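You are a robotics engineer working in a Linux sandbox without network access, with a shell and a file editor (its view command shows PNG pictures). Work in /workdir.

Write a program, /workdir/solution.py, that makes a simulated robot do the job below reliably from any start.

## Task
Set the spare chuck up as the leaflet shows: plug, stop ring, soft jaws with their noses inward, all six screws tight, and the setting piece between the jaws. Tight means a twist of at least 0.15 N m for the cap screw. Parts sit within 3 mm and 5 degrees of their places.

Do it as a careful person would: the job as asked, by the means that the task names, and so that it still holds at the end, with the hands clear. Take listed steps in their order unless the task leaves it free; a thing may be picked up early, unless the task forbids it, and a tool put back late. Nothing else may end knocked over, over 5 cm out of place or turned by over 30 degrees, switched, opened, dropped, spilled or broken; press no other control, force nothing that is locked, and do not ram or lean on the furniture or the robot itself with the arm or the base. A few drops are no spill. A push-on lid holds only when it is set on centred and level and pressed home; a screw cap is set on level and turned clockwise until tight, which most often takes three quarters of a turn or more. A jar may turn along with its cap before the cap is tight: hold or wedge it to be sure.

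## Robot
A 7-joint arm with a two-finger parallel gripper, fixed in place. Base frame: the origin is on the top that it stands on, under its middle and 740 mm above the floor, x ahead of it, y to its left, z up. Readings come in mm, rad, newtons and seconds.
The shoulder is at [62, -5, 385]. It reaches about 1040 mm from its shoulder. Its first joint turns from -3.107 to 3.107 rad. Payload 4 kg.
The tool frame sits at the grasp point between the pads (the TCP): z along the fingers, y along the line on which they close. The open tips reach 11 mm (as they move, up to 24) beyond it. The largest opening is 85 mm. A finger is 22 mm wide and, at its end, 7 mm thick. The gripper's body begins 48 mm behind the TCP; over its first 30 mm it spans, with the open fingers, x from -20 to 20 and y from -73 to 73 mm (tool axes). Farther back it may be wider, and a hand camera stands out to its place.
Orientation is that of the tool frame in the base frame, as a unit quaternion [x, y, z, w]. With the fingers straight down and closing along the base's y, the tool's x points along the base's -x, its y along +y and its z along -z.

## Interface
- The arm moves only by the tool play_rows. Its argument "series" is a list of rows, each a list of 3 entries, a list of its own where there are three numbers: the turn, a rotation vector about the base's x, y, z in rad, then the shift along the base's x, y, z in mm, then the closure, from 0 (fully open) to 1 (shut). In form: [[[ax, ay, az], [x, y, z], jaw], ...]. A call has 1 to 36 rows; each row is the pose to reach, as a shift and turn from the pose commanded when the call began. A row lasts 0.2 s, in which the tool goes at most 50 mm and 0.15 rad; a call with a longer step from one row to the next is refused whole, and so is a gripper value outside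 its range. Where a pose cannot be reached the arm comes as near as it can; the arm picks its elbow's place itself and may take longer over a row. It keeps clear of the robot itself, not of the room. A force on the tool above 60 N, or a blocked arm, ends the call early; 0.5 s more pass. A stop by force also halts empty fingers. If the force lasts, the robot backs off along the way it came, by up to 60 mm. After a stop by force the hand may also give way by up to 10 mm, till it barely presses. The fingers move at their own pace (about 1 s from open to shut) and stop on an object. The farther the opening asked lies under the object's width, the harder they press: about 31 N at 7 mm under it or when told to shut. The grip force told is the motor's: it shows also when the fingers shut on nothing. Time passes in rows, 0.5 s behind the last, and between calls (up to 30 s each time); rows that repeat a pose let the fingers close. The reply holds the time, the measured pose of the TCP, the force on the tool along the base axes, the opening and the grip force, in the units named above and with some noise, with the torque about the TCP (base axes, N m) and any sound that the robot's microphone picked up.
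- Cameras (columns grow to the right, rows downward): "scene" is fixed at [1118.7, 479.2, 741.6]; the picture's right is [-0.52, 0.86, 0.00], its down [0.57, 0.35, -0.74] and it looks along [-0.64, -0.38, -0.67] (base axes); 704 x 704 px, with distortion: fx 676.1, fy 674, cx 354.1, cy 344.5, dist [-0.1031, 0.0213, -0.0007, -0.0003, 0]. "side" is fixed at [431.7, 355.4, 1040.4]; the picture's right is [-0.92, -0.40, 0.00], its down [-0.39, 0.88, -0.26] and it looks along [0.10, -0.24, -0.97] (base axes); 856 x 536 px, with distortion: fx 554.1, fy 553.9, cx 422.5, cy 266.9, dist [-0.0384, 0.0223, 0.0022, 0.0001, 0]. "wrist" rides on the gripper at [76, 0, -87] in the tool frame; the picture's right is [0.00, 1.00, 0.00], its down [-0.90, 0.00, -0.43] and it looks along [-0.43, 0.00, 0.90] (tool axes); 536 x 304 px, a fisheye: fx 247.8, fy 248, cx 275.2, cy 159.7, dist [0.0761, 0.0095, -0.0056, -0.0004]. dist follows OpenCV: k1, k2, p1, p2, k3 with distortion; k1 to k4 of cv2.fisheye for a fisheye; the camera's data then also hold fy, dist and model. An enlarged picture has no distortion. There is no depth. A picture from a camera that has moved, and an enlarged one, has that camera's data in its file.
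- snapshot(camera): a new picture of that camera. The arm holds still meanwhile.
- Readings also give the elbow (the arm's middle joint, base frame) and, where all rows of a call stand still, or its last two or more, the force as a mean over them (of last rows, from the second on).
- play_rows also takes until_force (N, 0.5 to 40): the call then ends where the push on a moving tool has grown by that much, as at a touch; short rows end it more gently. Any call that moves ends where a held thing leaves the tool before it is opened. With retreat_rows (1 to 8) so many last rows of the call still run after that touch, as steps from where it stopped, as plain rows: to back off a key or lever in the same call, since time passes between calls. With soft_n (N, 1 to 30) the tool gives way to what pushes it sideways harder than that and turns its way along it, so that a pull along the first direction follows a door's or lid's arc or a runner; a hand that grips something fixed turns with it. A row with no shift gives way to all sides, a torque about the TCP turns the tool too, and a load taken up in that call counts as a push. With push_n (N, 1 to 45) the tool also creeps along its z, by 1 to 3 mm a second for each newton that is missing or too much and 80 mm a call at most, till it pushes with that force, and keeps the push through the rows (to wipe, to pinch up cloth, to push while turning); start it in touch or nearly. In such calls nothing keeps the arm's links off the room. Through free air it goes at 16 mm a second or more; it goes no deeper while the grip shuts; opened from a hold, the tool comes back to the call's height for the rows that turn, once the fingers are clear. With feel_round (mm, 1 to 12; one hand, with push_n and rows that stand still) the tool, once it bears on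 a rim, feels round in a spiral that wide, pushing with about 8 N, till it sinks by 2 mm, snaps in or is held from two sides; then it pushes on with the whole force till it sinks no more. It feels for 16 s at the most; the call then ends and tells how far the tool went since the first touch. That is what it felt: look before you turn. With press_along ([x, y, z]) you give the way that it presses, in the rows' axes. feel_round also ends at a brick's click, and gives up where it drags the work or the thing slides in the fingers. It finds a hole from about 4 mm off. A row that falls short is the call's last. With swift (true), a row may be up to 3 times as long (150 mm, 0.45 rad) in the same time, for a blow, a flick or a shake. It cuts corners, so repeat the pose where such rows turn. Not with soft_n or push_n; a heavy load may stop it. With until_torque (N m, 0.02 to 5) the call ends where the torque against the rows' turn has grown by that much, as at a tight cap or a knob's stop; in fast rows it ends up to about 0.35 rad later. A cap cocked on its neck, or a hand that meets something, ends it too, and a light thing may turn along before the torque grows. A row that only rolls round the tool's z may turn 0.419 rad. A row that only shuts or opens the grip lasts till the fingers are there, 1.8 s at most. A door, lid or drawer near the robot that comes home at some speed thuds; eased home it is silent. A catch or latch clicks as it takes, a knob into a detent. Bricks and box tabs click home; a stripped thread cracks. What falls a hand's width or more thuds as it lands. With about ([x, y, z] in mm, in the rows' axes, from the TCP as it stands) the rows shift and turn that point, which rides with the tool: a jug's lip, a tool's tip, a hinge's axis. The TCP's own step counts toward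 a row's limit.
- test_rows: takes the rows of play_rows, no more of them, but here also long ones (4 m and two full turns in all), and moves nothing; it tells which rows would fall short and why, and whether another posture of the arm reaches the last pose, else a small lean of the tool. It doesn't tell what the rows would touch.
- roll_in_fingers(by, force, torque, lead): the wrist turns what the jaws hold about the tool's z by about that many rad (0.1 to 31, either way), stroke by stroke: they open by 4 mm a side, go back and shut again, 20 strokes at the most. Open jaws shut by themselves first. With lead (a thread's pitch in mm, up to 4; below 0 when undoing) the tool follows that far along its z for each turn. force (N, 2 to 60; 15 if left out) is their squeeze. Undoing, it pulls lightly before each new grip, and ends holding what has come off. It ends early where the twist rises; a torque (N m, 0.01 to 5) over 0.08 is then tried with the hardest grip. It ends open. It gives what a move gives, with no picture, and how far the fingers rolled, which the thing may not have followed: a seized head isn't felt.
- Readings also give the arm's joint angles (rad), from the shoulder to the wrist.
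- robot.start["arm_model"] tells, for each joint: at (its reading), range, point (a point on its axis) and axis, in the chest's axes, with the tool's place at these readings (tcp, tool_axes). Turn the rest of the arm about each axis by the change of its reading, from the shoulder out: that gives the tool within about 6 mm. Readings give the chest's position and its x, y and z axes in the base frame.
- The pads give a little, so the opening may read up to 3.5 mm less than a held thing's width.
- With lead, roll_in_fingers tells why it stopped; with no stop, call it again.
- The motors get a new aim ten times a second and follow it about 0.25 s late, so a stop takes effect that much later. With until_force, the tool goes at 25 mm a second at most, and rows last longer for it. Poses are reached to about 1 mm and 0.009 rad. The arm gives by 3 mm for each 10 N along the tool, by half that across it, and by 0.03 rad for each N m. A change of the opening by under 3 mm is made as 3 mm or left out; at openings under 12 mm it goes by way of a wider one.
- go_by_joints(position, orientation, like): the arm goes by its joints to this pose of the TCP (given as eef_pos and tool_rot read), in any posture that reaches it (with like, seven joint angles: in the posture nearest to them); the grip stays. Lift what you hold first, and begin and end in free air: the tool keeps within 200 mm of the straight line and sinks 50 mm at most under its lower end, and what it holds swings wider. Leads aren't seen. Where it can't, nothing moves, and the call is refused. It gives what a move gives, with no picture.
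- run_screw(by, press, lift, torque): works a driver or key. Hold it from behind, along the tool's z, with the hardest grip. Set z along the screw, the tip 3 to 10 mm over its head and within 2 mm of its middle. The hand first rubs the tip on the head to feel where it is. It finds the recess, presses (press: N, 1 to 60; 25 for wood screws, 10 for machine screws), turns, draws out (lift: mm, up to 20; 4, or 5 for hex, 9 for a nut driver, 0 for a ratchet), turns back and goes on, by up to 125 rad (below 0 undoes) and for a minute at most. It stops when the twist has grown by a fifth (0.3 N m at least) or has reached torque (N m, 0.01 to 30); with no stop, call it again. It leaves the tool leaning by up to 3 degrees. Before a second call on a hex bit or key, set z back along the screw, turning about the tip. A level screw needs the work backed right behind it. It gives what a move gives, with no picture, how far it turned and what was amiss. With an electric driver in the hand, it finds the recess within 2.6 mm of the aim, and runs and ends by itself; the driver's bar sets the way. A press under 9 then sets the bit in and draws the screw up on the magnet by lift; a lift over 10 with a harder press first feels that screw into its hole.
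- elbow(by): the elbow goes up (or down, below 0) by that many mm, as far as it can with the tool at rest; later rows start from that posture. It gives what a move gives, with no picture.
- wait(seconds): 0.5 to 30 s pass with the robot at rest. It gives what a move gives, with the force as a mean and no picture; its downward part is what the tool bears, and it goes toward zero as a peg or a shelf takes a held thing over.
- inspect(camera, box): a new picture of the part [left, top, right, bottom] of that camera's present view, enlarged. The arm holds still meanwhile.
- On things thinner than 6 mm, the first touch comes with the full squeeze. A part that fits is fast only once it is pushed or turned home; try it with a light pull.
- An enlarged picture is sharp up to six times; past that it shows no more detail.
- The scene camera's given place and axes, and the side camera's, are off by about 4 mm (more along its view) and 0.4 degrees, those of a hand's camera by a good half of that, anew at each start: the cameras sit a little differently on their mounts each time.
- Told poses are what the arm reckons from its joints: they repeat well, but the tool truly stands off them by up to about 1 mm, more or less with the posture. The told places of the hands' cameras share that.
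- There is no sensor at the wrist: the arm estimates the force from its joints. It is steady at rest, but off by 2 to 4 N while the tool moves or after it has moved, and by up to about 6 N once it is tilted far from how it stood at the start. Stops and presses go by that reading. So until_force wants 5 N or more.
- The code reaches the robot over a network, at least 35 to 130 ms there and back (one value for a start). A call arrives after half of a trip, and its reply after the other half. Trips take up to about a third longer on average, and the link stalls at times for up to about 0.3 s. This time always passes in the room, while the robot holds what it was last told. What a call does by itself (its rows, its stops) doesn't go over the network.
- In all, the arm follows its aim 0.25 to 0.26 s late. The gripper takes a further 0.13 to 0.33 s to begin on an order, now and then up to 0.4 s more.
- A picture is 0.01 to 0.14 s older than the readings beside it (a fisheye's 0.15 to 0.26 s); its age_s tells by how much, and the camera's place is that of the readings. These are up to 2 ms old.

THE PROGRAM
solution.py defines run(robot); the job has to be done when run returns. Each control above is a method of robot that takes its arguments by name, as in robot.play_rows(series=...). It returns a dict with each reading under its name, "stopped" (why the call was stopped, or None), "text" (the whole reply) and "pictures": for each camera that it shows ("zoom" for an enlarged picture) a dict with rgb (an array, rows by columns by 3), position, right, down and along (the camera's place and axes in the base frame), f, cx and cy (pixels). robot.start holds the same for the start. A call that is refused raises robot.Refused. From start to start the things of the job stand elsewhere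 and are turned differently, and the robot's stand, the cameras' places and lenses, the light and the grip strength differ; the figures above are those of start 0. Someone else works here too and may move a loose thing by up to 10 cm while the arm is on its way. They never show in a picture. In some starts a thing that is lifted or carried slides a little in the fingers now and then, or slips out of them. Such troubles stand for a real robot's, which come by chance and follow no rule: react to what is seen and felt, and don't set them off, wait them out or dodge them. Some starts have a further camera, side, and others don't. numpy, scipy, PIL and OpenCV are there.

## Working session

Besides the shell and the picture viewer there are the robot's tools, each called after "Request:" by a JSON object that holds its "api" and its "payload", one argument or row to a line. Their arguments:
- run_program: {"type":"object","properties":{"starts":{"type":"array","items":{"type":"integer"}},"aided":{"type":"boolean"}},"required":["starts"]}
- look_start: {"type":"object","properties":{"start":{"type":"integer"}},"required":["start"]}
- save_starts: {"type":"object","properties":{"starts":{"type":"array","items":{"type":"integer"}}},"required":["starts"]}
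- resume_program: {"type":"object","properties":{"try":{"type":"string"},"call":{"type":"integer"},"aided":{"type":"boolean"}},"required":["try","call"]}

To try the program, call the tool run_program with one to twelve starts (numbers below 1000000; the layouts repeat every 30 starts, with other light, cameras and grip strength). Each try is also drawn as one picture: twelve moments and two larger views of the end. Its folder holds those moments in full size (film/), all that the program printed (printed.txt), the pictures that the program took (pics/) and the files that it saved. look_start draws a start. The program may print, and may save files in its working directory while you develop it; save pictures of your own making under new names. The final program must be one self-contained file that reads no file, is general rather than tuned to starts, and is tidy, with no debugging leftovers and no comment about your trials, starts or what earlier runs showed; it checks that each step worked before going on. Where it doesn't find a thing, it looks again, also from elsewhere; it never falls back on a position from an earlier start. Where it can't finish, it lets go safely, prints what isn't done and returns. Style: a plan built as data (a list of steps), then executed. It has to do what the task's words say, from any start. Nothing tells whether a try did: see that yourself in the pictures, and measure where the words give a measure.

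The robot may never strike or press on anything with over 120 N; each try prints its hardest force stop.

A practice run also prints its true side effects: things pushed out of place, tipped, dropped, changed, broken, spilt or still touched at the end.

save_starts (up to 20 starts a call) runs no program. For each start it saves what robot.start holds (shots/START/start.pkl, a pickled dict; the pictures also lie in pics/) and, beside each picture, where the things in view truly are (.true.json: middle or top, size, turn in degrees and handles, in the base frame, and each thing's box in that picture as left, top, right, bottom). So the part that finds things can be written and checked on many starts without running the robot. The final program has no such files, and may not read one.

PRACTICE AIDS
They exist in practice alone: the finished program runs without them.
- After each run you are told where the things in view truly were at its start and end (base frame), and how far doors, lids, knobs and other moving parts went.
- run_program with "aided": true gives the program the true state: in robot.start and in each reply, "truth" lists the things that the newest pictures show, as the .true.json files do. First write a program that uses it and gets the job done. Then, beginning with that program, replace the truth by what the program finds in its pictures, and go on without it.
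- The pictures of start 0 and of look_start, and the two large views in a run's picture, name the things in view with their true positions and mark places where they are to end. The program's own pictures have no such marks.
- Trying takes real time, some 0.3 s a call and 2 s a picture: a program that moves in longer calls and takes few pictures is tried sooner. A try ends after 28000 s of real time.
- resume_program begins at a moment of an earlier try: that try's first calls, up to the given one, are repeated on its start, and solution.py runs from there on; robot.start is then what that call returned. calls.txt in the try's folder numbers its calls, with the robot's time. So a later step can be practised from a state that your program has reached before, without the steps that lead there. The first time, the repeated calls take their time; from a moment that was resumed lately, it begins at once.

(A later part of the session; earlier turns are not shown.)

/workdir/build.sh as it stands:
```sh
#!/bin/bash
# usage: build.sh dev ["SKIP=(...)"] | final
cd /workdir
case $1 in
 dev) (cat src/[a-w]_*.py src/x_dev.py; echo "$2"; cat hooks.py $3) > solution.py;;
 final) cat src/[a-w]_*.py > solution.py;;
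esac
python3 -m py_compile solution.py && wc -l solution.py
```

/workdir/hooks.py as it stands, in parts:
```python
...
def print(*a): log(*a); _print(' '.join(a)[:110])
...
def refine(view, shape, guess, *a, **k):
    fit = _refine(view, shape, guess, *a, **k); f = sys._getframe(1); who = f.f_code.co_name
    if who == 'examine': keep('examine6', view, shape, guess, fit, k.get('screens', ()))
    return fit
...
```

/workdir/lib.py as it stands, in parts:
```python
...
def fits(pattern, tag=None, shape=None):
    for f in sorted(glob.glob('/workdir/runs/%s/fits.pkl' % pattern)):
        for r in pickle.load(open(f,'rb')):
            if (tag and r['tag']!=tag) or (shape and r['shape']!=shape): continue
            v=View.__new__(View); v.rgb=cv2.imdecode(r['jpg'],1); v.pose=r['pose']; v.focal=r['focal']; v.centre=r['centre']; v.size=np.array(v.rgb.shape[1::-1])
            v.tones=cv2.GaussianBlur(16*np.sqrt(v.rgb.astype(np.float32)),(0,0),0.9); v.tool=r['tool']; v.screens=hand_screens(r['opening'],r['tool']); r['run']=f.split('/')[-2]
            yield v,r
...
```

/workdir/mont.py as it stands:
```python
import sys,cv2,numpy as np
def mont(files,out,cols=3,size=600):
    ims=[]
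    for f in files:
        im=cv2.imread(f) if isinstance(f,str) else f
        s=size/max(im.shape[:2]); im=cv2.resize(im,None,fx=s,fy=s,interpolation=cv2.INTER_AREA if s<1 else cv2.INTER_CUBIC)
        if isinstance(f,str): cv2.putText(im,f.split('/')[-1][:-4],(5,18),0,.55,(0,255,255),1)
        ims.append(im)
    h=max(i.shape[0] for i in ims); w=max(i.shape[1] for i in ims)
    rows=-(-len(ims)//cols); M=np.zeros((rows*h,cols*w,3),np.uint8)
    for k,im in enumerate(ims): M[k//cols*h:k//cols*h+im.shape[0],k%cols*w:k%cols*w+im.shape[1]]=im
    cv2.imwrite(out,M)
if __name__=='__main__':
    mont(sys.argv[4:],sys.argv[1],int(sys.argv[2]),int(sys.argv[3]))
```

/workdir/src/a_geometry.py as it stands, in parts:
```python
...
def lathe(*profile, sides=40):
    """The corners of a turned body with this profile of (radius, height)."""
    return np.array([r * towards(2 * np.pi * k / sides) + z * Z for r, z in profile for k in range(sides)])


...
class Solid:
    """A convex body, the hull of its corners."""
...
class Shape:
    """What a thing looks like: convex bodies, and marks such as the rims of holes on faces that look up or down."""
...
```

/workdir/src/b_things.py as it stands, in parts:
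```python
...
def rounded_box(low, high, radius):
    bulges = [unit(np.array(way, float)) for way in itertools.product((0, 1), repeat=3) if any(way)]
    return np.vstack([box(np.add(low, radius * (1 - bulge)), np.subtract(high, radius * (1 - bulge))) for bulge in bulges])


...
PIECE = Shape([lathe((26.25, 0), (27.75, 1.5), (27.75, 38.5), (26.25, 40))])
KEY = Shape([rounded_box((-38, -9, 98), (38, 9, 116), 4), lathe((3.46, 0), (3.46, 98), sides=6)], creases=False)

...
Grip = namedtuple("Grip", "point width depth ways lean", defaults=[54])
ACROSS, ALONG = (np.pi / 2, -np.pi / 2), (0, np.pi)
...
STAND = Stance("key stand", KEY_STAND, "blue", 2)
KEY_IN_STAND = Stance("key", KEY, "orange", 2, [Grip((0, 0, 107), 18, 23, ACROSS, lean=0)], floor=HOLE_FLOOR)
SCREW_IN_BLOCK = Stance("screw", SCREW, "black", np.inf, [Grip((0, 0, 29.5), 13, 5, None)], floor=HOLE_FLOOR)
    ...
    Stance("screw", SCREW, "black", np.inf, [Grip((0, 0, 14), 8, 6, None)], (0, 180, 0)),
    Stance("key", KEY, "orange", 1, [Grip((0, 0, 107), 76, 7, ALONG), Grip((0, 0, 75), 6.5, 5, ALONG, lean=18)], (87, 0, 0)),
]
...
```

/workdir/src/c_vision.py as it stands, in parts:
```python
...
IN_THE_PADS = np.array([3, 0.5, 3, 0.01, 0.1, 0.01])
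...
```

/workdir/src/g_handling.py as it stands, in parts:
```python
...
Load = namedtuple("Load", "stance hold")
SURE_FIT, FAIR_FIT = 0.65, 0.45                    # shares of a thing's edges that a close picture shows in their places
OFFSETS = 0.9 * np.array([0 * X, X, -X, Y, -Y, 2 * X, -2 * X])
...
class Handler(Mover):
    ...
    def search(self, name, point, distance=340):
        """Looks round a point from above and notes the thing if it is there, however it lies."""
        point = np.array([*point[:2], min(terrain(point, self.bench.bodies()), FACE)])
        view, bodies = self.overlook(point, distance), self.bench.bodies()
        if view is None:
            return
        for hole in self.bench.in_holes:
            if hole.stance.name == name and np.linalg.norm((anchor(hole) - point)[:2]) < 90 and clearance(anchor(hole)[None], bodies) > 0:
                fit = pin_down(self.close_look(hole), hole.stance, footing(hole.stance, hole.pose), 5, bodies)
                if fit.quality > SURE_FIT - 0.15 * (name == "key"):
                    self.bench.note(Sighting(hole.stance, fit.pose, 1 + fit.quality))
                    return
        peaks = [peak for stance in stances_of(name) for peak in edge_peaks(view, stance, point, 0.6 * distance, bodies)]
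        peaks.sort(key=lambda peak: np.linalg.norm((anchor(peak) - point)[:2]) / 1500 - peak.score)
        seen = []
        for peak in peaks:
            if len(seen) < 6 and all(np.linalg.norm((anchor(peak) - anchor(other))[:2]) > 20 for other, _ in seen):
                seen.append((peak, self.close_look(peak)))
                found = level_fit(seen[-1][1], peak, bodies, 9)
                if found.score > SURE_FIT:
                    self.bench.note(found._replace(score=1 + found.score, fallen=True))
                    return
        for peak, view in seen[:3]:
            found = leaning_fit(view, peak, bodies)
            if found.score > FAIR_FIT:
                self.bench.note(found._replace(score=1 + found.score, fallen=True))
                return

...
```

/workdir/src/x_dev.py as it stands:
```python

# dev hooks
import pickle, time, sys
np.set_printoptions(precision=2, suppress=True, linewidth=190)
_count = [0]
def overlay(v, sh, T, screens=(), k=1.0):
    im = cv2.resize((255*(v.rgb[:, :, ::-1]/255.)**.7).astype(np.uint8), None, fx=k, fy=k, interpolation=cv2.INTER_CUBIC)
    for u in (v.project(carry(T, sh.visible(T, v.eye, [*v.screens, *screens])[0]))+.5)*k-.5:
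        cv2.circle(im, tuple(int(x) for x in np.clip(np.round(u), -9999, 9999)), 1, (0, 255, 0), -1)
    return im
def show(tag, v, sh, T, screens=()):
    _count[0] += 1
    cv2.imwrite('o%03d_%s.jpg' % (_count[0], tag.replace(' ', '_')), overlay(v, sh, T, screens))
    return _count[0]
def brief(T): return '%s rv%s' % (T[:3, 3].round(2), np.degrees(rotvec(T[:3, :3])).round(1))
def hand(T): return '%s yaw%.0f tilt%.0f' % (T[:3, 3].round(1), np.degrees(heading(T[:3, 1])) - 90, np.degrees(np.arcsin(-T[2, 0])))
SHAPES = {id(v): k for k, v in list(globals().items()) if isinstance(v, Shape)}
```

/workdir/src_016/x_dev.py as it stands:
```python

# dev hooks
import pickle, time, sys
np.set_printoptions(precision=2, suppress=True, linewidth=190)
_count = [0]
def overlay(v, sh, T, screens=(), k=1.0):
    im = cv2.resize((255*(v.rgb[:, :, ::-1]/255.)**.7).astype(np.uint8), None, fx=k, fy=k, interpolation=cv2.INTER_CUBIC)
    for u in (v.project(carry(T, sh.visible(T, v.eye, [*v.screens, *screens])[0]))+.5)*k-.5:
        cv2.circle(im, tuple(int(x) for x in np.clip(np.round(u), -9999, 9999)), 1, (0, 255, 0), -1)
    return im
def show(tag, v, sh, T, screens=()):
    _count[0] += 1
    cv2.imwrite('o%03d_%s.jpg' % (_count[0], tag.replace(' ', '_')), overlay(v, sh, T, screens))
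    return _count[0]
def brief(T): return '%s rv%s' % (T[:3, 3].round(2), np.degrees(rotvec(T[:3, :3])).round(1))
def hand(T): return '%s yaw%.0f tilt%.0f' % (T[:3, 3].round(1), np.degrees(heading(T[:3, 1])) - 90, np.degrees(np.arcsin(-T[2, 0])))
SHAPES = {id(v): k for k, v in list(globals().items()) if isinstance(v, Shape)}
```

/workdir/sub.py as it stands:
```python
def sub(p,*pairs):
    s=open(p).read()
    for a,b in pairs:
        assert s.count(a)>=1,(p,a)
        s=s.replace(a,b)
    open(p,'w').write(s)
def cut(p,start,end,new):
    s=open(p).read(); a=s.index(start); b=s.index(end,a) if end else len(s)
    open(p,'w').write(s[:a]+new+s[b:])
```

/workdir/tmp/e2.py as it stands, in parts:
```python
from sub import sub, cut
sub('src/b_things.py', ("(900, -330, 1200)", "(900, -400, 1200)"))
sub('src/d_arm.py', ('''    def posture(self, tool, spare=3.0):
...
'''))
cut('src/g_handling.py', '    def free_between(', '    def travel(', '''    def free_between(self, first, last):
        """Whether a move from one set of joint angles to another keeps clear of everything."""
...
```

View /workdir/tmp/m.png

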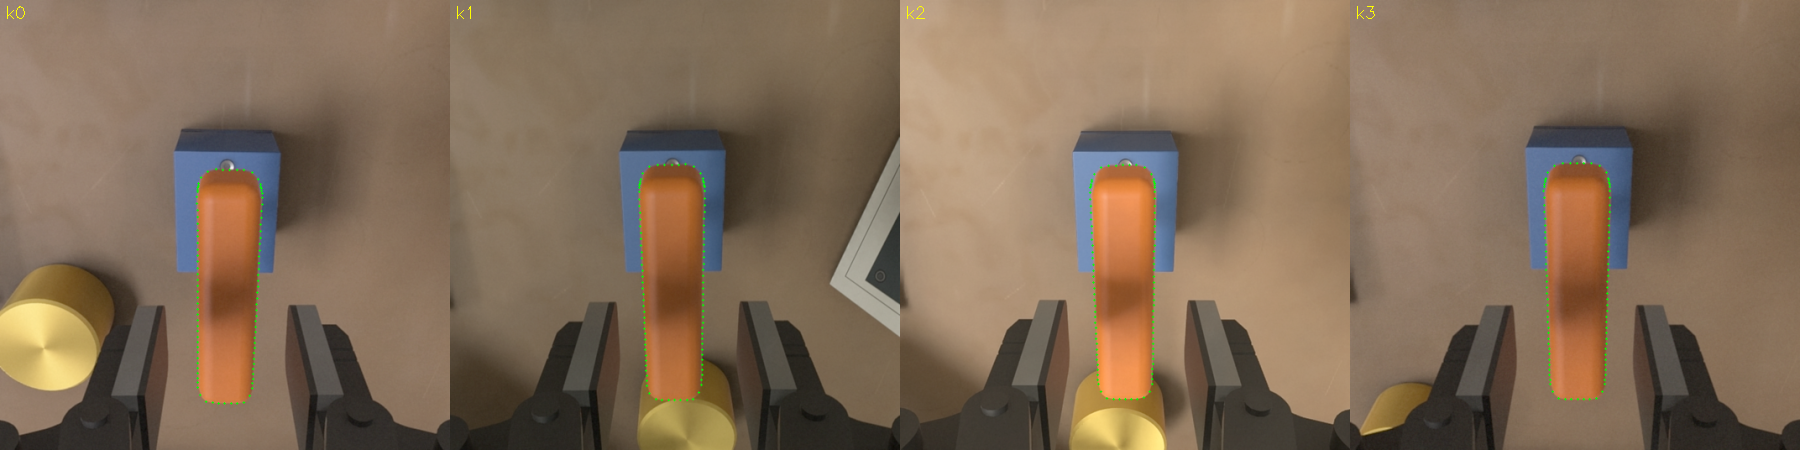

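```bash
cd /workdir && cat > tmp/t7.py <<'EOF'
exec(open('/workdir/lib.py').read())
E=[(v,r) for v,r in fits('018*','examine','KEY') if r['fit'][1]>0.5 and abs(r['fit'][0][2,2]-1)<1e-3]
S=list(fits('018*','sight_key','KEY'))[:6]
def score(p):
    L,W,lo,hi,rad=p
    K=Shape([rounded_box((-L,-W,lo),(L,W,hi),rad),lathe((3.46,0),(3.46,lo),sides=6)],creases=False)
    e=[refine(v,K,r['fit'][0],screens=[Solid(c) for c in r['bodies']]).quality for v,r in E]
    f=[refine(v,K,r['fit'][0],IN_THE_PADS,r['tool'][:3,:3]) for v,r in S]
    return np.mean(e),np.mean([x.quality for x in f]),np.mean([(x.pose-r['guess'])[2,3] for x,(v,r) in zip(f,S)])
for p in [(38,9,98,116,4),(38,9,97,115,4),(38,9,96,114,4),(38,9,98,116,5),(38,9,97,115,5),(38,9,96,114,5),(38,9,98,114,4),(37.5,8.7,98,116,4),(37.5,8.7,97,115,4),(38,9,98,116,6),(38,9,96,116,5),(38,8.7,98,116,5)]:
    print(p,np.round(score(p),2))
EOF
python3 tmp/t7.py
```

```text
(38, 9, 98, 116, 4) [ 0.57  0.72 -1.68]
(38, 9, 97, 115, 4) [ 0.69  0.73 -1.43]
(38, 9, 96, 114, 4) [ 0.83  0.75 -2.47]
(38, 9, 98, 116, 5) [ 0.73  0.75 -1.18]
(38, 9, 97, 115, 5) [ 0.75  0.76 -1.54]
(38, 9, 96, 114, 5) [ 0.79  0.81 -2.98]
(38, 9, 98, 114, 4) [ 0.72  0.72 -1.29]
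(37.5, 8.7, 98, 116, 4) [ 0.74  0.75 -1.15]
(37.5, 8.7, 97, 115, 4) [ 0.61  0.76 -0.69]
(38, 9, 98, 116, 6) [ 0.75  0.74 -1.1 ]
(38, 9, 96, 116, 5) [ 0.71  0.79 -1.9 ]
(38, 8.7, 98, 116, 5) [ 0.56  0.74 -1.07]
```

```bash
cd /workdir && sed -i '/^for p in/,$d' tmp/t7.py && cat >> tmp/t7.py <<'EOF'
for p in [(38,9,96,116,6),(38,9,94,116,6),(38,9,94,116,5),(37.7,8.8,96,116,5),(37.7,8.8,96,116,4),(37.7,8.9,96,115,4.5),(37.7,8.9,96,115.5,5),(37.5,8.9,96,116,5),(37.8,8.9,96,115,4),(37.8,8.9,95,115,5)]:
    print(p,np.round(score(p),2))
v,r=S[0]; cv2.imwrite('/workdir/tmp/k0.png',overlay(v,KEY,r['fit'][0],k=2)); cv2.imwrite('/workdir/tmp/k1.png',cv2.resize(v.rgb[...,::-1],None,fx=2,fy=2))
EOF
python3 tmp/t7.py; python3 mont.py tmp/m.png 2 700 tmp/k[01].png
```

```text
(38, 9, 96, 116, 6) [ 0.77  0.77 -1.41]
(38, 9, 94, 116, 6) [ 0.76  0.79 -1.17]
(38, 9, 94, 116, 5) [ 0.79  0.92 -0.94]
(37.7, 8.8, 96, 116, 5) [ 0.78  0.78 -1.39]
(37.7, 8.8, 96, 116, 4) [ 0.93  0.77 -1.78]
(37.7, 8.9, 96, 115, 4.5) [ 0.82  0.79 -1.78]
(37.7, 8.9, 96, 115.5, 5) [ 0.85  0.78 -1.52]
(37.5, 8.9, 96, 116, 5) [ 0.82  0.77 -1.42]
(37.8, 8.9, 96, 115, 4) [ 0.85  0.78 -2.12]
(37.8, 8.9, 95, 115, 5) [ 0.83  0.79 -1.92]
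```

View /workdir/tmp/m.png

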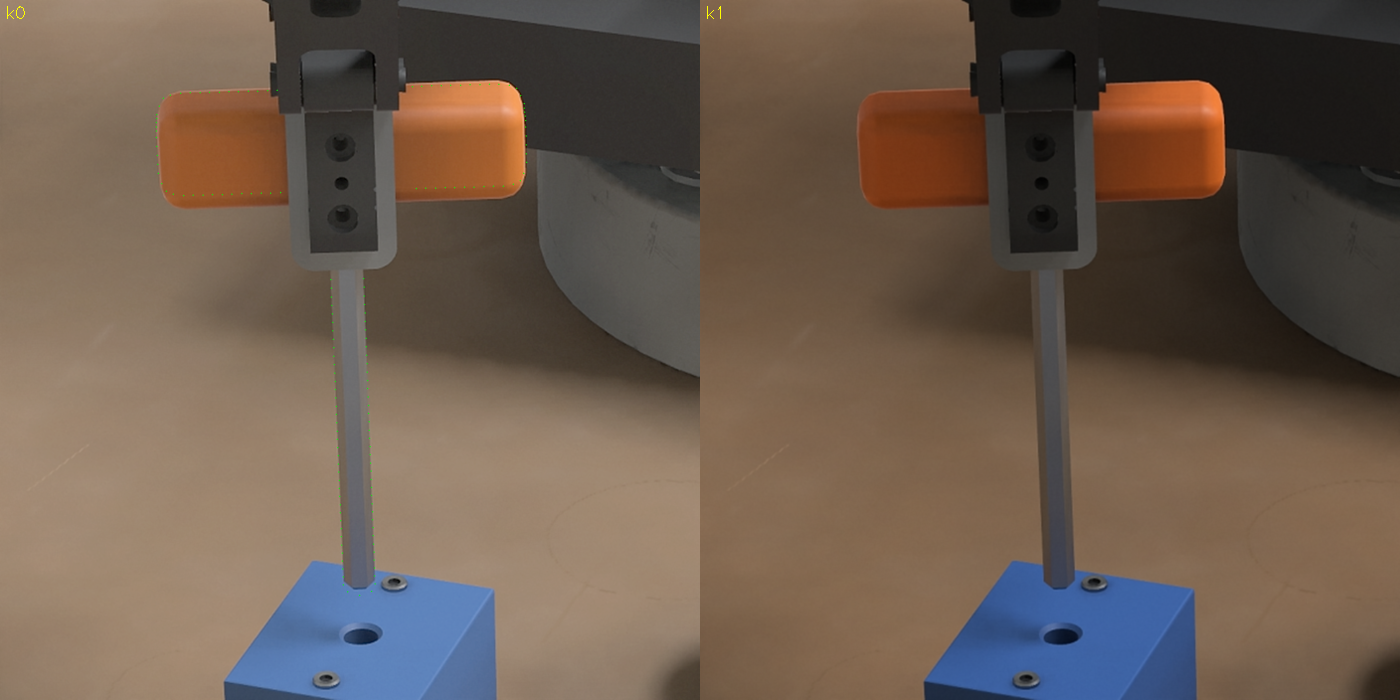

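```bash
cd /workdir && sed -i '/^for p in/,$d' tmp/t7.py && cat >> tmp/t7.py <<'EOF'
for p in [(37.7,8.8,94,116,4),(37.8,8.85,94,116,4.3),(37.85,8.85,94.15,115.85,4),(38,9,94,116,4.5)]:
    print(p,np.round(score(p),2))
EOF
python3 tmp/t7.py
cat > tmp/e3.py <<'EOF'
from sub import sub, cut
sub('src/b_things.py', ("rounded_box((-38, -9, 98), (38, 9, 116), 4), lathe((3.46, 0), (3.46, 98), sides=6)", "rounded_box((-37.7, -8.8, 94), (37.7, 8.8, 116), 4), lathe((3.46, 0), (3.46, 94), sides=6)"),
 ("[Grip((0, 0, 107), 18, 23, ACROSS, lean=0)]", "[Grip((0, 0, 105), 18, 21, ACROSS, lean=0)]"),
 ("[Grip((0, 0, 107), 76, 7, ALONG)", "[Grip((0, 0, 105), 76, 7, ALONG)"))
sub('src/g_handling.py', ('SURE_FIT - 0.15 * (name == "key")', 'SURE_FIT'))
EOF
PYTHONPATH=$PYTHONPATH:/workdir python3 tmp/e3.py; ./build.sh dev "SKIP=('tighten','key'); DROPS={'screw':.35,'soft jaw':.6,'plug':.7,'stop ring':.7,'setting piece':.7}; SEED=1"
```

```text
(37.7, 8.8, 94, 116, 4) [ 0.9   0.83 -0.8 ]
(37.8, 8.85, 94, 116, 4.3) [ 0.89  0.91 -0.88]
(37.85, 8.85, 94.15, 115.85, 4) [ 0.86  0.87 -0.9 ]
(38, 9, 94, 116, 4.5) [ 0.66  0.86 -0.91]
1893 solution.py
```

```bash
cd /workdir && sed -i 's/rounded_box((-37.7, -8.8, 94), (37.7, 8.8, 116), 4)/rounded_box((-37.8, -8.85, 94), (37.8, 8.85, 116), 4.3)/' src/b_things.py && ./build.sh dev "SKIP=('tighten','key'); DROPS={'screw':.35,'soft jaw':.6,'plug':.7,'stop ring':.7,'setting piece':.7}; SEED=1"
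```

```text
1893 solution.py
```

Request:
{"api": "run_program", "payload": {
  "starts": [0,1,2,3,4,7,10,29]
}}

```text
start 0: the program ran to its end; ended at 745 s after 421 calls; force stops 0; side effects: none; picture: runs/019_start0/film.png
truly, at the start (base frame, mm): bore plug middle [823.0, 75.0, 15.0], turned 31.0 degrees; stop ring middle [865.0, -51.0, 8.0], turned -35.0 degrees; setting piece middle [207.0, 50.0, 20.0], turned -21.0 degrees; soft jaw middle [718.0, 111.0, 14.0], turned -165.0 degrees; soft jaw middle [754.0, 25.0, 14.0], turned 96.0 degrees; soft jaw middle [708.0, -164.0, 14.0], turned 11.0 degrees; cap screw middle [337.0, 133.0, 23.0], turned 0.0 degrees; cap screw middle [305.0, 133.0, 23.0], turned 0.0 degrees; cap screw middle [273.0, 133.0, 23.0], turned 0.0 degrees; cap screw middle [337.0, 97.0, 23.0], turned 0.0 degrees; cap screw middle [305.0, 97.0, 23.0], turned 0.0 degrees; cap screw middle [273.0, 97.0, 23.0], turned 0.0 degrees; t-handle hex key middle [320.0, -50.0, 64.0], turned 180.0 degrees
truly, at the end (base frame, mm): bore plug middle [520.0, -10.0, 69.0], turned 30.0 degrees; stop ring middle [520.0, -10.0, 78.0], turned 7.0 degrees; setting piece middle [520.0, -10.0, 106.0], turned 16.0 degrees; soft jaw middle [570.0, 19.0, 93.0], turned 30.0 degrees; soft jaw middle [520.0, -68.0, 93.0], turned -90.0 degrees; soft jaw middle [470.0, 19.0, 93.0], turned 150.0 degrees; cap screw middle [456.0, 27.0, 95.0], turned -18.0 degrees; cap screw middle [520.0, -84.0, 95.0], turned 40.0 degrees; cap screw middle [584.0, 27.0, 95.0], turned 0.0 degrees; cap screw middle [520.0, -56.0, 95.0], turned 0.0 degrees; cap screw middle [480.0, 13.0, 95.0], turned -1.0 degrees; cap screw middle [560.0, 13.0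, 95.0], turned -12.0 degrees; t-handle hex key middle [320.0, -50.0, 64.0], turned 180.0 degrees; leaflet middle [410.0, -316.0, 133.0], turned -176.0 degrees
Trying to put the stop ring on the plug: the stop ring slipped out of the fingers.
Trying to set soft jaw 2, nose inward: the soft jaw slipped out of the fingers.
Trying to set soft jaw 3, nose inward: the soft jaw slipped out of the fingers.
Trying to put in screw 4: the screw slipped out of the fingers.
Trying to put in screw 6: the fingers did not get hold of the screw.
Trying to put the setting piece between the jaws: the setting piece slipped out of the fingers.
The chuck is set up.

start 1: the program ran to its end; ended at 2236 s after 1495 calls; force stops 0; side effects: none; picture: runs/019_start1/film.png
truly, at the start (base frame, mm): bore plug middle [873.0, 65.0, 15.0], turned -63.0 degrees; stop ring middle [784.0, -107.0, 8.0], turned -15.0 degrees; setting piece middle [206.0, -95.0, 20.0], turned -38.0 degrees; soft jaw middle [719.0, 101.0, 14.0], turned 28.0 degrees; soft jaw middle [676.0, 10.0, 14.0], turned 166.0 degrees; soft jaw middle [702.0, -116.0, 14.0], turned -5.0 degrees; cap screw middle [337.0, 133.0, 23.0], turned 0.0 degrees; cap screw middle [305.0, 133.0, 23.0], turned 0.0 degrees; cap screw middle [273.0, 133.0, 23.0], turned 0.0 degrees; cap screw middle [337.0, 97.0, 23.0], turned 0.0 degrees; cap screw middle [305.0, 97.0, 23.0], turned 0.0 degrees; cap screw middle [273.0, 97.0, 23.0], turned 0.0 degrees; leaflet middle [562.0, -273.0, 133.0], turned -175.0 degrees; t-handle hex key middle [320.0, -50.0, 64.0], turned 180.0 degrees; jaw blank carton middle [60.0, -355.0, 42.0], turned 175.0 degrees
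truly, at the end (base frame, mm): bore plug middle [520.0, -10.0, 69.0], turned -149.0 degrees; stop ring middle [520.0, -10.0, 78.0], turned -60.0 degrees; setting piece middle [206.0, -95.0, 20.0], turned -38.0 degrees; soft jaw middle [570.0, 19.0, 93.0], turned 30.0 degrees; soft jaw middle [470.0, 19.0, 93.0], turned 150.0 degrees; soft jaw middle [520.0, -68.0, 93.0], turned -90.0 degrees; cap screw middle [337.0, 133.0, 23.0], turned 0.0 degrees; cap screw middle [305.0, 133.0, 23.0], turned 0.0 degrees; cap screw middle [273.0, 133.0, 23.0], turned 0.0 degrees; cap screw middle [337.0, 97.0, 23.0], turned 0.0 degrees; cap screw middle [305.0, 97.0, 23.0], turned 0.0 degrees; cap screw middle [702.0, -49.0, 5.0], turned -26.0 degrees; leaflet middle [562.0, -273.0, 133.0], turned -175.0 degrees; t-handle hex key middle [320.0, -50.0, 64.0], turned 180.0 degrees
Trying to put the plug in the bore: the plug slipped out of the fingers.
Trying to put the plug in the bore: the plug slipped out of the fingers.
Trying to put the plug in the bore: the fingers did not get hold of the plug.
Trying to put the stop ring on the plug: the stop ring slipped out of the fingers.
Trying to set soft jaw 2, nose inward: the soft jaw slipped out of the fingers.
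Trying to set soft jaw 3, nose inward: the soft jaw slipped out of the fingers.
Trying to put in screw 1: the screw slipped out of the fingers.
Trying to put in screw 1: no screw was found that the hand can take.
Trying to put in screw 1: the screw slipped out of the fingers.
Trying to put in screw 1: no screw was found that the hand can take.
Trying to put in screw 1: no screw was found that the hand can take.
Trying to put in screw 1: no screw was found that the hand can take.
Trying to put in screw 1: the screw slipped out of the fingers.
Trying to put in screw 1: no screw was found that the hand can take.
Not done: put in screw 1; put in screw 2; put in screw 3; put in screw 4; put in screw 5; put in screw 6; put

start 2: the program ran to its end; ended at 2381 s after 1696 calls; force stops 0; side effects: none; picture: runs/019_start2/film.png
truly, at the start (base frame, mm): bore plug middle [559.0, 652.0, 15.0], turned 72.0 degrees; stop ring middle [667.0, 495.0, 8.0], turned 16.0 degrees; setting piece middle [194.0, 60.0, 20.0], turned 26.0 degrees; soft jaw middle [444.0, 521.0, 14.0], turned 68.0 degrees; soft jaw middle [541.0, 516.0, 14.0], turned -134.0 degrees; soft jaw middle [592.0, 386.0, 14.0], turned -31.0 degrees; cap screw middle [180.0, 297.0, 23.0], turned 45.0 degrees; cap screw middle [157.0, 274.0, 23.0], turned 45.0 degrees; cap screw middle [134.0, 252.0, 23.0], turned 45.0 degrees; cap screw middle [205.0, 271.0, 23.0], turned 45.0 degrees; cap screw middle [182.0, 249.0, 23.0], turned 45.0 degrees; cap screw middle [160.0, 226.0, 23.0], turned 45.0 degrees; t-handle hex key middle [297.0, 155.0, 64.0], turned -135.0 degrees; leaflet middle [636.0, 169.0, 133.0], turned -139.0 degrees
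truly, at the end (base frame, mm): bore plug middle [411.0, 326.0, 69.0], turned 160.0 degrees; stop ring middle [410.0, 325.0, 78.0], turned 120.0 degrees; setting piece middle [194.0, 60.0, 20.0], turned 26.0 degrees; soft jaw middle [354.0, 310.0, 93.0], turned -165.0 degrees; soft jaw middle [451.0, 284.0, 93.0], turned -45.0 degrees; soft jaw middle [425.0, 381.0, 93.0], turned 75.0 degrees; cap screw middle [366.0, 313.0, 95.0], turned 45.0 degrees; cap screw middle [422.0, 370.0, 95.0], turned 8.0 degrees; cap screw middle [463.0, 273.0, 95.0], turned 164.0 degrees; cap screw middle [429.0, 397.0, 95.0], turned 46.0 degrees; cap screw middle [535.0, 456.0, 5.0], turned -172.0 degrees; cap screw middle [443.0, 293.0, 95.0], turned 17.0 degrees; leaflet middle [636.0, 169.0, 133.0], turned -139.0 degrees; t-handle hex key middle [297.0, 155.0, 64.0], turned -135.0 degrees
Trying to put the plug in the bore: the plug slipped out of the fingers.
Trying to put the stop ring on the plug: the stop ring slipped out of the fingers.
Trying to put in screw 2: the screw slipped out of the fingers.
Trying to put in screw 3: the screw slipped out of the fingers.
Trying to put in screw 6: no screw was found that the hand can take.
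Trying to put in screw 6: no screw was found that the hand can take.
Trying to put in screw 6: no screw was found that the hand can take.
Trying to put in screw 6: no screw was found that the hand can take.
Trying to put in screw 6: no screw was found that the hand can take.
Trying to put in screw 6: no screw was found that the hand can take.
Trying to put in screw 6: no screw was found that the hand can take.
Trying to put in screw 6: no screw was found that the hand can take.
Not done: put in screw 6; put the setting piece between the jaws; take the hand clear

start 3: the program ran to its end; ended at 2344 s after 1085 calls; force stops 0; side effects: none; picture: runs/019_start3/film.png
truly, at the start (base frame, mm): bore plug middle [208.0, -250.0, 15.0], turned 175.0 degrees; stop ring middle [175.0, -19.0, 8.0], turned 30.0 degrees; setting piece middle [840.0, -76.0, 20.0], turned 154.0 degrees; soft jaw middle [283.0, -213.0, 14.0], turned 179.0 degrees; soft jaw middle [366.0, -248.0, 14.0], turned 18.0 degrees; soft jaw middle [322.0, 7.0, 14.0], turned -150.0 degrees; cap screw middle [663.0, -233.0, 23.0], turned 180.0 degrees; cap screw middle [695.0, -233.0, 23.0], turned 180.0 degrees; cap screw middle [727.0, -233.0, 23.0], turned 180.0 degrees; cap screw middle [663.0, -197.0, 23.0], turned 180.0 degrees; cap screw middle [695.0, -197.0, 23.0], turned 180.0 degrees; cap screw middle [727.0, -197.0, 23.0], turned 180.0 degrees
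truly, at the end (base frame, mm): bore plug middle [480.0, -90.0, 69.0], turned -145.0 degrees; stop ring middle [480.0, -90.0, 78.0], turned 3.0 degrees; setting piece middle [840.0, -76.0, 20.0], turned 154.0 degrees; soft jaw middle [480.0, -32.0, 93.0], turned 90.0 degrees; soft jaw middle [530.0, -119.0, 93.0], turned -30.0 degrees; soft jaw middle [430.0, -119.0, 93.0], turned -150.0 degrees; cap screw middle [520.0, -113.0, 95.0], turned 133.0 degrees; cap screw middle [675.0, -177.0, 16.0], turned 161.0 degrees; cap screw middle [480.0, -16.0, 95.0], turned -161.0 degrees; cap screw middle [544.0, -127.0, 95.0], turned 178.0 degrees; cap screw middle [668.0, -120.0, 5.0], turned 132.0 degrees; cap screw middle [480.0, -44.0, 95.0], turned -166.0 degrees; t-handle hex key middle [680.0, -50.0, 64.0], turned 0.0 degrees; leaflet middle [518.0, 160.0, 133.0], turned -4.0 degrees
Trying to put the stop ring on the plug: the stop ring slipped out of the fingers.
Trying to set soft jaw 1, nose inward: the soft jaw slipped out of the fingers.
Trying to set soft jaw 1, nose inward: the soft jaw slipped out of the fingers.
Trying to set soft jaw 3, nose inward: the soft jaw slipped out of the fingers.
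Trying to put in screw 3: the screw slipped out of the fingers.
Trying to put in screw 3: the fingers did not get hold of the screw.
Trying to put in screw 4: the screw slipped out of the fingers.
Trying to put in screw 5: no screw was found that the hand can take.
Trying to put in screw 5: the fingers did not get hold of the screw.
Trying to put in screw 5: no screw was found that the hand can take.
Trying to put in screw 5: the fingers did not get hold of the screw.
Trying to put in screw 5: the fingers did not get hold of the screw.
Trying to put in screw 5: the fingers did not get hold of the screw.
Trying to put in screw 5: the fingers did not get hold of the screw.
Trying to put in screw 5: the fingers did not get hold of the screw.
Not done: put in screw 5; put in screw 6; put the setting piece between the jaws; take the hand clear

start 4: the program ran to its end; ended at 579 s after 319 calls; force stops 0; side effects: none; picture: runs/019_start4/film.png
truly, at the start (base frame, mm): bore plug middle [848.0, 88.0, 15.0], turned 81.0 degrees; stop ring middle [817.0, -142.0, 8.0], turned 3.0 degrees; setting piece middle [196.0, -76.0, 20.0], turned -13.0 degrees; soft jaw middle [768.0, 146.0, 14.0], turned -45.0 degrees; soft jaw middle [689.0, 128.0, 14.0], turned 176.0 degrees; soft jaw middle [703.0, -71.0, 14.0], turned -20.0 degrees; cap screw middle [337.0, 133.0, 23.0], turned 0.0 degrees; cap screw middle [305.0, 133.0, 23.0], turned 0.0 degrees; cap screw middle [273.0, 133.0, 23.0], turned 0.0 degrees; cap screw middle [337.0, 97.0, 23.0], turned 0.0 degrees; cap screw middle [305.0, 97.0, 23.0], turned 0.0 degrees; cap screw middle [273.0, 97.0, 23.0], turned 0.0 degrees; leaflet middle [390.0, -299.0, 133.0], turned -178.0 degrees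; t-handle hex key middle [320.0, -50.0, 64.0], turned 180.0 degrees
truly, at the end (base frame, mm): bore plug middle [520.0, -10.0, 69.0], turned -129.0 degrees; stop ring middle [520.0, -10.0, 78.0], turned -85.0 degrees; setting piece middle [520.0, -9.0, 106.0], turned -23.0 degrees; soft jaw middle [520.0, -68.0, 93.0], turned -90.0 degrees; soft jaw middle [571.0, 19.0, 93.0], turned 30.0 degrees; soft jaw middle [470.0, 19.0, 93.0], turned 150.0 degrees; cap screw middle [520.0, -84.0, 95.0], turned -29.0 degrees; cap screw middle [456.0, 27.0, 95.0], turned 123.0 degrees; cap screw middle [584.0, 27.0, 95.0], turned -1.0 degrees; cap screw middle [520.0, -56.0, 95.0], turned -25.0 degrees; cap screw middle [480.0, 13.0, 95.0], turned 5.0 degrees; cap screw middle [560.0, 13.0, 95.0], turned -15.0 degrees; t-handle hex key middle [320.0, -50.0, 64.0], turned 180.0 degrees; leaflet middle [388.0, -319.0, 133.0], turned 180.0 degrees
Trying to put the stop ring on the plug: the stop ring slipped out of the fingers.
Trying to put in screw 4: the screw slipped out of the fingers.
Trying to put the setting piece between the jaws: the setting piece slipped out of the fingers.
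The chuck is set up.

start 7: the program ran to its end; ended at 689 s after 376 calls; force stops 0; side effects: none; picture: runs/019_start7/film.png
truly, at the start (base frame, mm): bore plug middle [567.0, 606.0, 15.0], turned -152.0 degrees; stop ring middle [721.0, 451.0, 8.0], turned 15.0 degrees; setting piece middle [181.0, 38.0, 20.0], turned 69.0 degrees; soft jaw middle [430.0, 527.0, 14.0], turned 52.0 degrees; soft jaw middle [566.0, 468.0, 14.0], turned -110.0 degrees; soft jaw middle [610.0, 410.0, 14.0], turned 14.0 degrees; cap screw middle [215.0, 262.0, 23.0], turned 45.0 degrees; cap screw middle [192.0, 239.0, 23.0], turned 45.0 degrees; cap screw middle [170.0, 216.0, 23.0], turned 45.0 degrees; cap screw middle [240.0, 236.0, 23.0], turned 45.0 degrees; cap screw middle [218.0, 214.0, 23.0], turned 45.0 degrees; cap screw middle [195.0, 191.0, 23.0], turned 45.0 degrees; leaflet middle [627.0, 100.0, 133.0], turned -147.0 degrees; t-handle hex key middle [332.0, 120.0, 64.0], turned -135.0 degrees
truly, at the end (base frame, mm): bore plug middle [446.0, 290.0, 69.0], turned 23.0 degrees; stop ring middle [446.0, 290.0, 78.0], turned 39.0 degrees; setting piece middle [444.0, 291.0, 106.0], turned 53.0 degrees; soft jaw middle [487.0, 249.0, 93.0], turned -45.0 degrees; soft jaw middle [461.0, 346.0, 93.0], turned 75.0 degrees; soft jaw middle [389.0, 275.0, 93.0], turned -165.0 degrees; cap screw middle [374.0, 271.0, 95.0], turned 46.0 degrees; cap screw middle [465.0, 361.0, 95.0], turned 30.0 degrees; cap screw middle [498.0, 237.0, 95.0], turned 14.0 degrees; cap screw middle [401.0, 278.0, 95.0], turned 50.0 degrees; cap screw middle [457.0, 334.0, 95.0], turned 62.0 degrees; cap screw middle [478.0, 257.0, 95.0], turned 9.0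 degrees; t-handle hex key middle [332.0, 120.0, 64.0], turned -135.0 degrees; leaflet middle [629.0, 99.0, 133.0], turned -147.0 degrees
Trying to put the stop ring on the plug: the stop ring slipped out of the fingers.
Trying to set soft jaw 1, nose inward: the soft jaw slipped out of the fingers.
Trying to set soft jaw 2, nose inward: the soft jaw slipped out of the fingers.
Trying to put in screw 4: the screw slipped out of the fingers.
Trying to put the setting piece between the jaws: the setting piece slipped out of the fingers.
The chuck is set up.

start 10: the program ran to its end; ended at 881 s after 473 calls; force stops 0; side effects: none; picture: runs/019_start10/film.png
truly, at the start (base frame, mm): bore plug middle [813.0, 129.0, 15.0], turned -36.0 degrees; stop ring middle [830.0, 11.0, 8.0], turned -56.0 degrees; setting piece middle [202.0, 25.0, 20.0], turned -19.0 degrees; soft jaw middle [725.0, 137.0, 14.0], turned -17.0 degrees; soft jaw middle [737.0, 46.0, 14.0], turned -178.0 degrees; soft jaw middle [737.0, -86.0, 14.0], turned 120.0 degrees; cap screw middle [337.0, 133.0, 23.0], turned 0.0 degrees; cap screw middle [305.0, 133.0, 23.0], turned 0.0 degrees; cap screw middle [273.0, 133.0, 23.0], turned 0.0 degrees; cap screw middle [337.0, 97.0, 23.0], turned 0.0 degrees; cap screw middle [305.0, 97.0, 23.0], turned 0.0 degrees; cap screw middle [273.0, 97.0, 23.0], turned 0.0 degrees; leaflet middle [607.0, -259.0, 133.0], turned -174.0 degrees; t-handle hex key middle [320.0, -50.0, 64.0], turned 180.0 degrees
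truly, at the end (base frame, mm): bore plug middle [520.0, -10.0, 69.0], turned -56.0 degrees; stop ring middle [520.0, -10.0, 78.0], turned -84.0 degrees; setting piece middle [521.0, -10.0, 106.0], turned 20.0 degrees; soft jaw middle [520.0, -68.0, 93.0], turned -90.0 degrees; soft jaw middle [470.0, 19.0, 93.0], turned 150.0 degrees; soft jaw middle [571.0, 19.0, 93.0], turned 30.0 degrees; cap screw middle [520.0, -56.0, 95.0], turned 35.0 degrees; cap screw middle [480.0, 13.0, 95.0], turned -32.0 degrees; cap screw middle [584.0, 27.0, 95.0], turned -4.0 degrees; cap screw middle [456.0, 27.0, 95.0], turned 0.0 degrees; cap screw middle [520.0, -84.0, 95.0], turned -63.0 degrees; cap screw middle [560.0, 13.0, 95.0], turned -19.0 degrees; t-handle hex key middle [320.0, -50.0, 64.0], turned 180.0 degrees; leaflet middle [607.0, -259.0, 133.0], turned -174.0 degrees
Trying to set soft jaw 1, nose inward: the soft jaw slipped out of the fingers.
Trying to set soft jaw 2, nose inward: the soft jaw slipped out of the fingers.
Trying to put in screw 3: the screw slipped out of the fingers.
Trying to put in screw 3: the fingers did not get hold of the screw.
Trying to put in screw 5: the screw slipped out of the fingers.
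Trying to put the setting piece between the jaws: the setting piece slipped out of the fingers.
The chuck is set up.

start 29: the program ran to its end; ended at 1128 s after 623 calls; force stops 0; side effects: none; picture: runs/019_start29/film.png
truly, at the start (base frame, mm): bore plug middle [78.0, -813.0, 15.0], turned -69.0 degrees; stop ring middle [-28.0, -780.0, 8.0], turned -55.0 degrees; setting piece middle [-39.0, -209.0, 20.0], turned -123.0 degrees; soft jaw middle [148.0, -686.0, 14.0], turned -12.0 degrees; soft jaw middle [3.0, -671.0, 14.0], turned 77.0 degrees; soft jaw middle [-88.0, -691.0, 14.0], turned -85.0 degrees; cap screw middle [133.0, -337.0, 23.0], turned -90.0 degrees; cap screw middle [133.0, -305.0, 23.0], turned -90.0 degrees; cap screw middle [133.0, -273.0, 23.0], turned -90.0 degrees; cap screw middle [97.0, -337.0, 23.0], turned -90.0 degrees; cap screw middle [97.0, -305.0, 23.0], turned -90.0 degrees; cap screw middle [97.0, -273.0, 23.0], turned -90.0 degrees; t-handle hex key middle [-50.0, -320.0, 64.0], turned 90.0 degrees; leaflet middle [-329.0, -469.0, 133.0], turned 88.0 degrees
truly, at the end (base frame, mm): bore plug middle [-10.0, -520.0, 69.0], turned 58.0 degrees; stop ring middle [-10.0, -520.0, 78.0], turned -76.0 degrees; setting piece middle [-39.0, -209.0, 20.0], turned -123.0 degrees; soft jaw middle [19.0, -470.0, 93.0], turned 60.0 degrees; soft jaw middle [-68.0, -520.0, 93.0], turned 180.0 degrees; soft jaw middle [19.0, -570.0, 93.0], turned -60.0 degrees; cap screw middle [-56.0, -520.0, 95.0], turned -120.0 degrees; cap screw middle [27.0, -456.0, 95.0], turned -88.0 degrees; cap screw middle [27.0, -584.0, 95.0], turned -91.0 degrees; cap screw middle [65.0, -313.0, 5.0], turned 101.0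 degrees; cap screw middle [13.0, -480.0, 95.0], turned -86.0 degrees; cap screw middle [13.0, -560.0, 95.0], turned -102.0 degrees; t-handle hex key middle [-50.0, -320.0, 64.0], turned 90.0 degrees; leaflet middle [-329.0, -469.0, 133.0], turned 88.0 degrees
Trying to put the plug in the bore: the plug slipped out of the fingers.
Trying to put the stop ring on the plug: the stop ring slipped out of the fingers.
Trying to set soft jaw 2, nose inward: the soft jaw slipped out of the fingers.
Trying to set soft jaw 3, nose inward: the soft jaw slipped out of the fingers.
Trying to put in screw 5: the screw slipped out of the fingers.
Trying to put in screw 5: the fingers did not get hold of the screw.
Trying to put in screw 6: the robot refused go_by_joints: it found no way there; nothing moved.
Trying to put in screw 6: the robot refused go_by_joints: it found no way there; nothing moved.
Trying to put in screw 6: the robot refused go_by_joints: it found no way there; nothing moved.
Trying to put in screw 6: the fingers did not get hold of the screw.
Trying to put in screw 6: the fingers did not get hold of the screw.
Trying to put in screw 6: the fingers did not get hold of the screw.
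Trying to put in screw 6: the fingers did not get hold of the screw.
Trying to put in screw 6: the fingers did not get hold of the screw.
Not done: put in screw 6; put the setting piece between the jaws; take the hand clear
```

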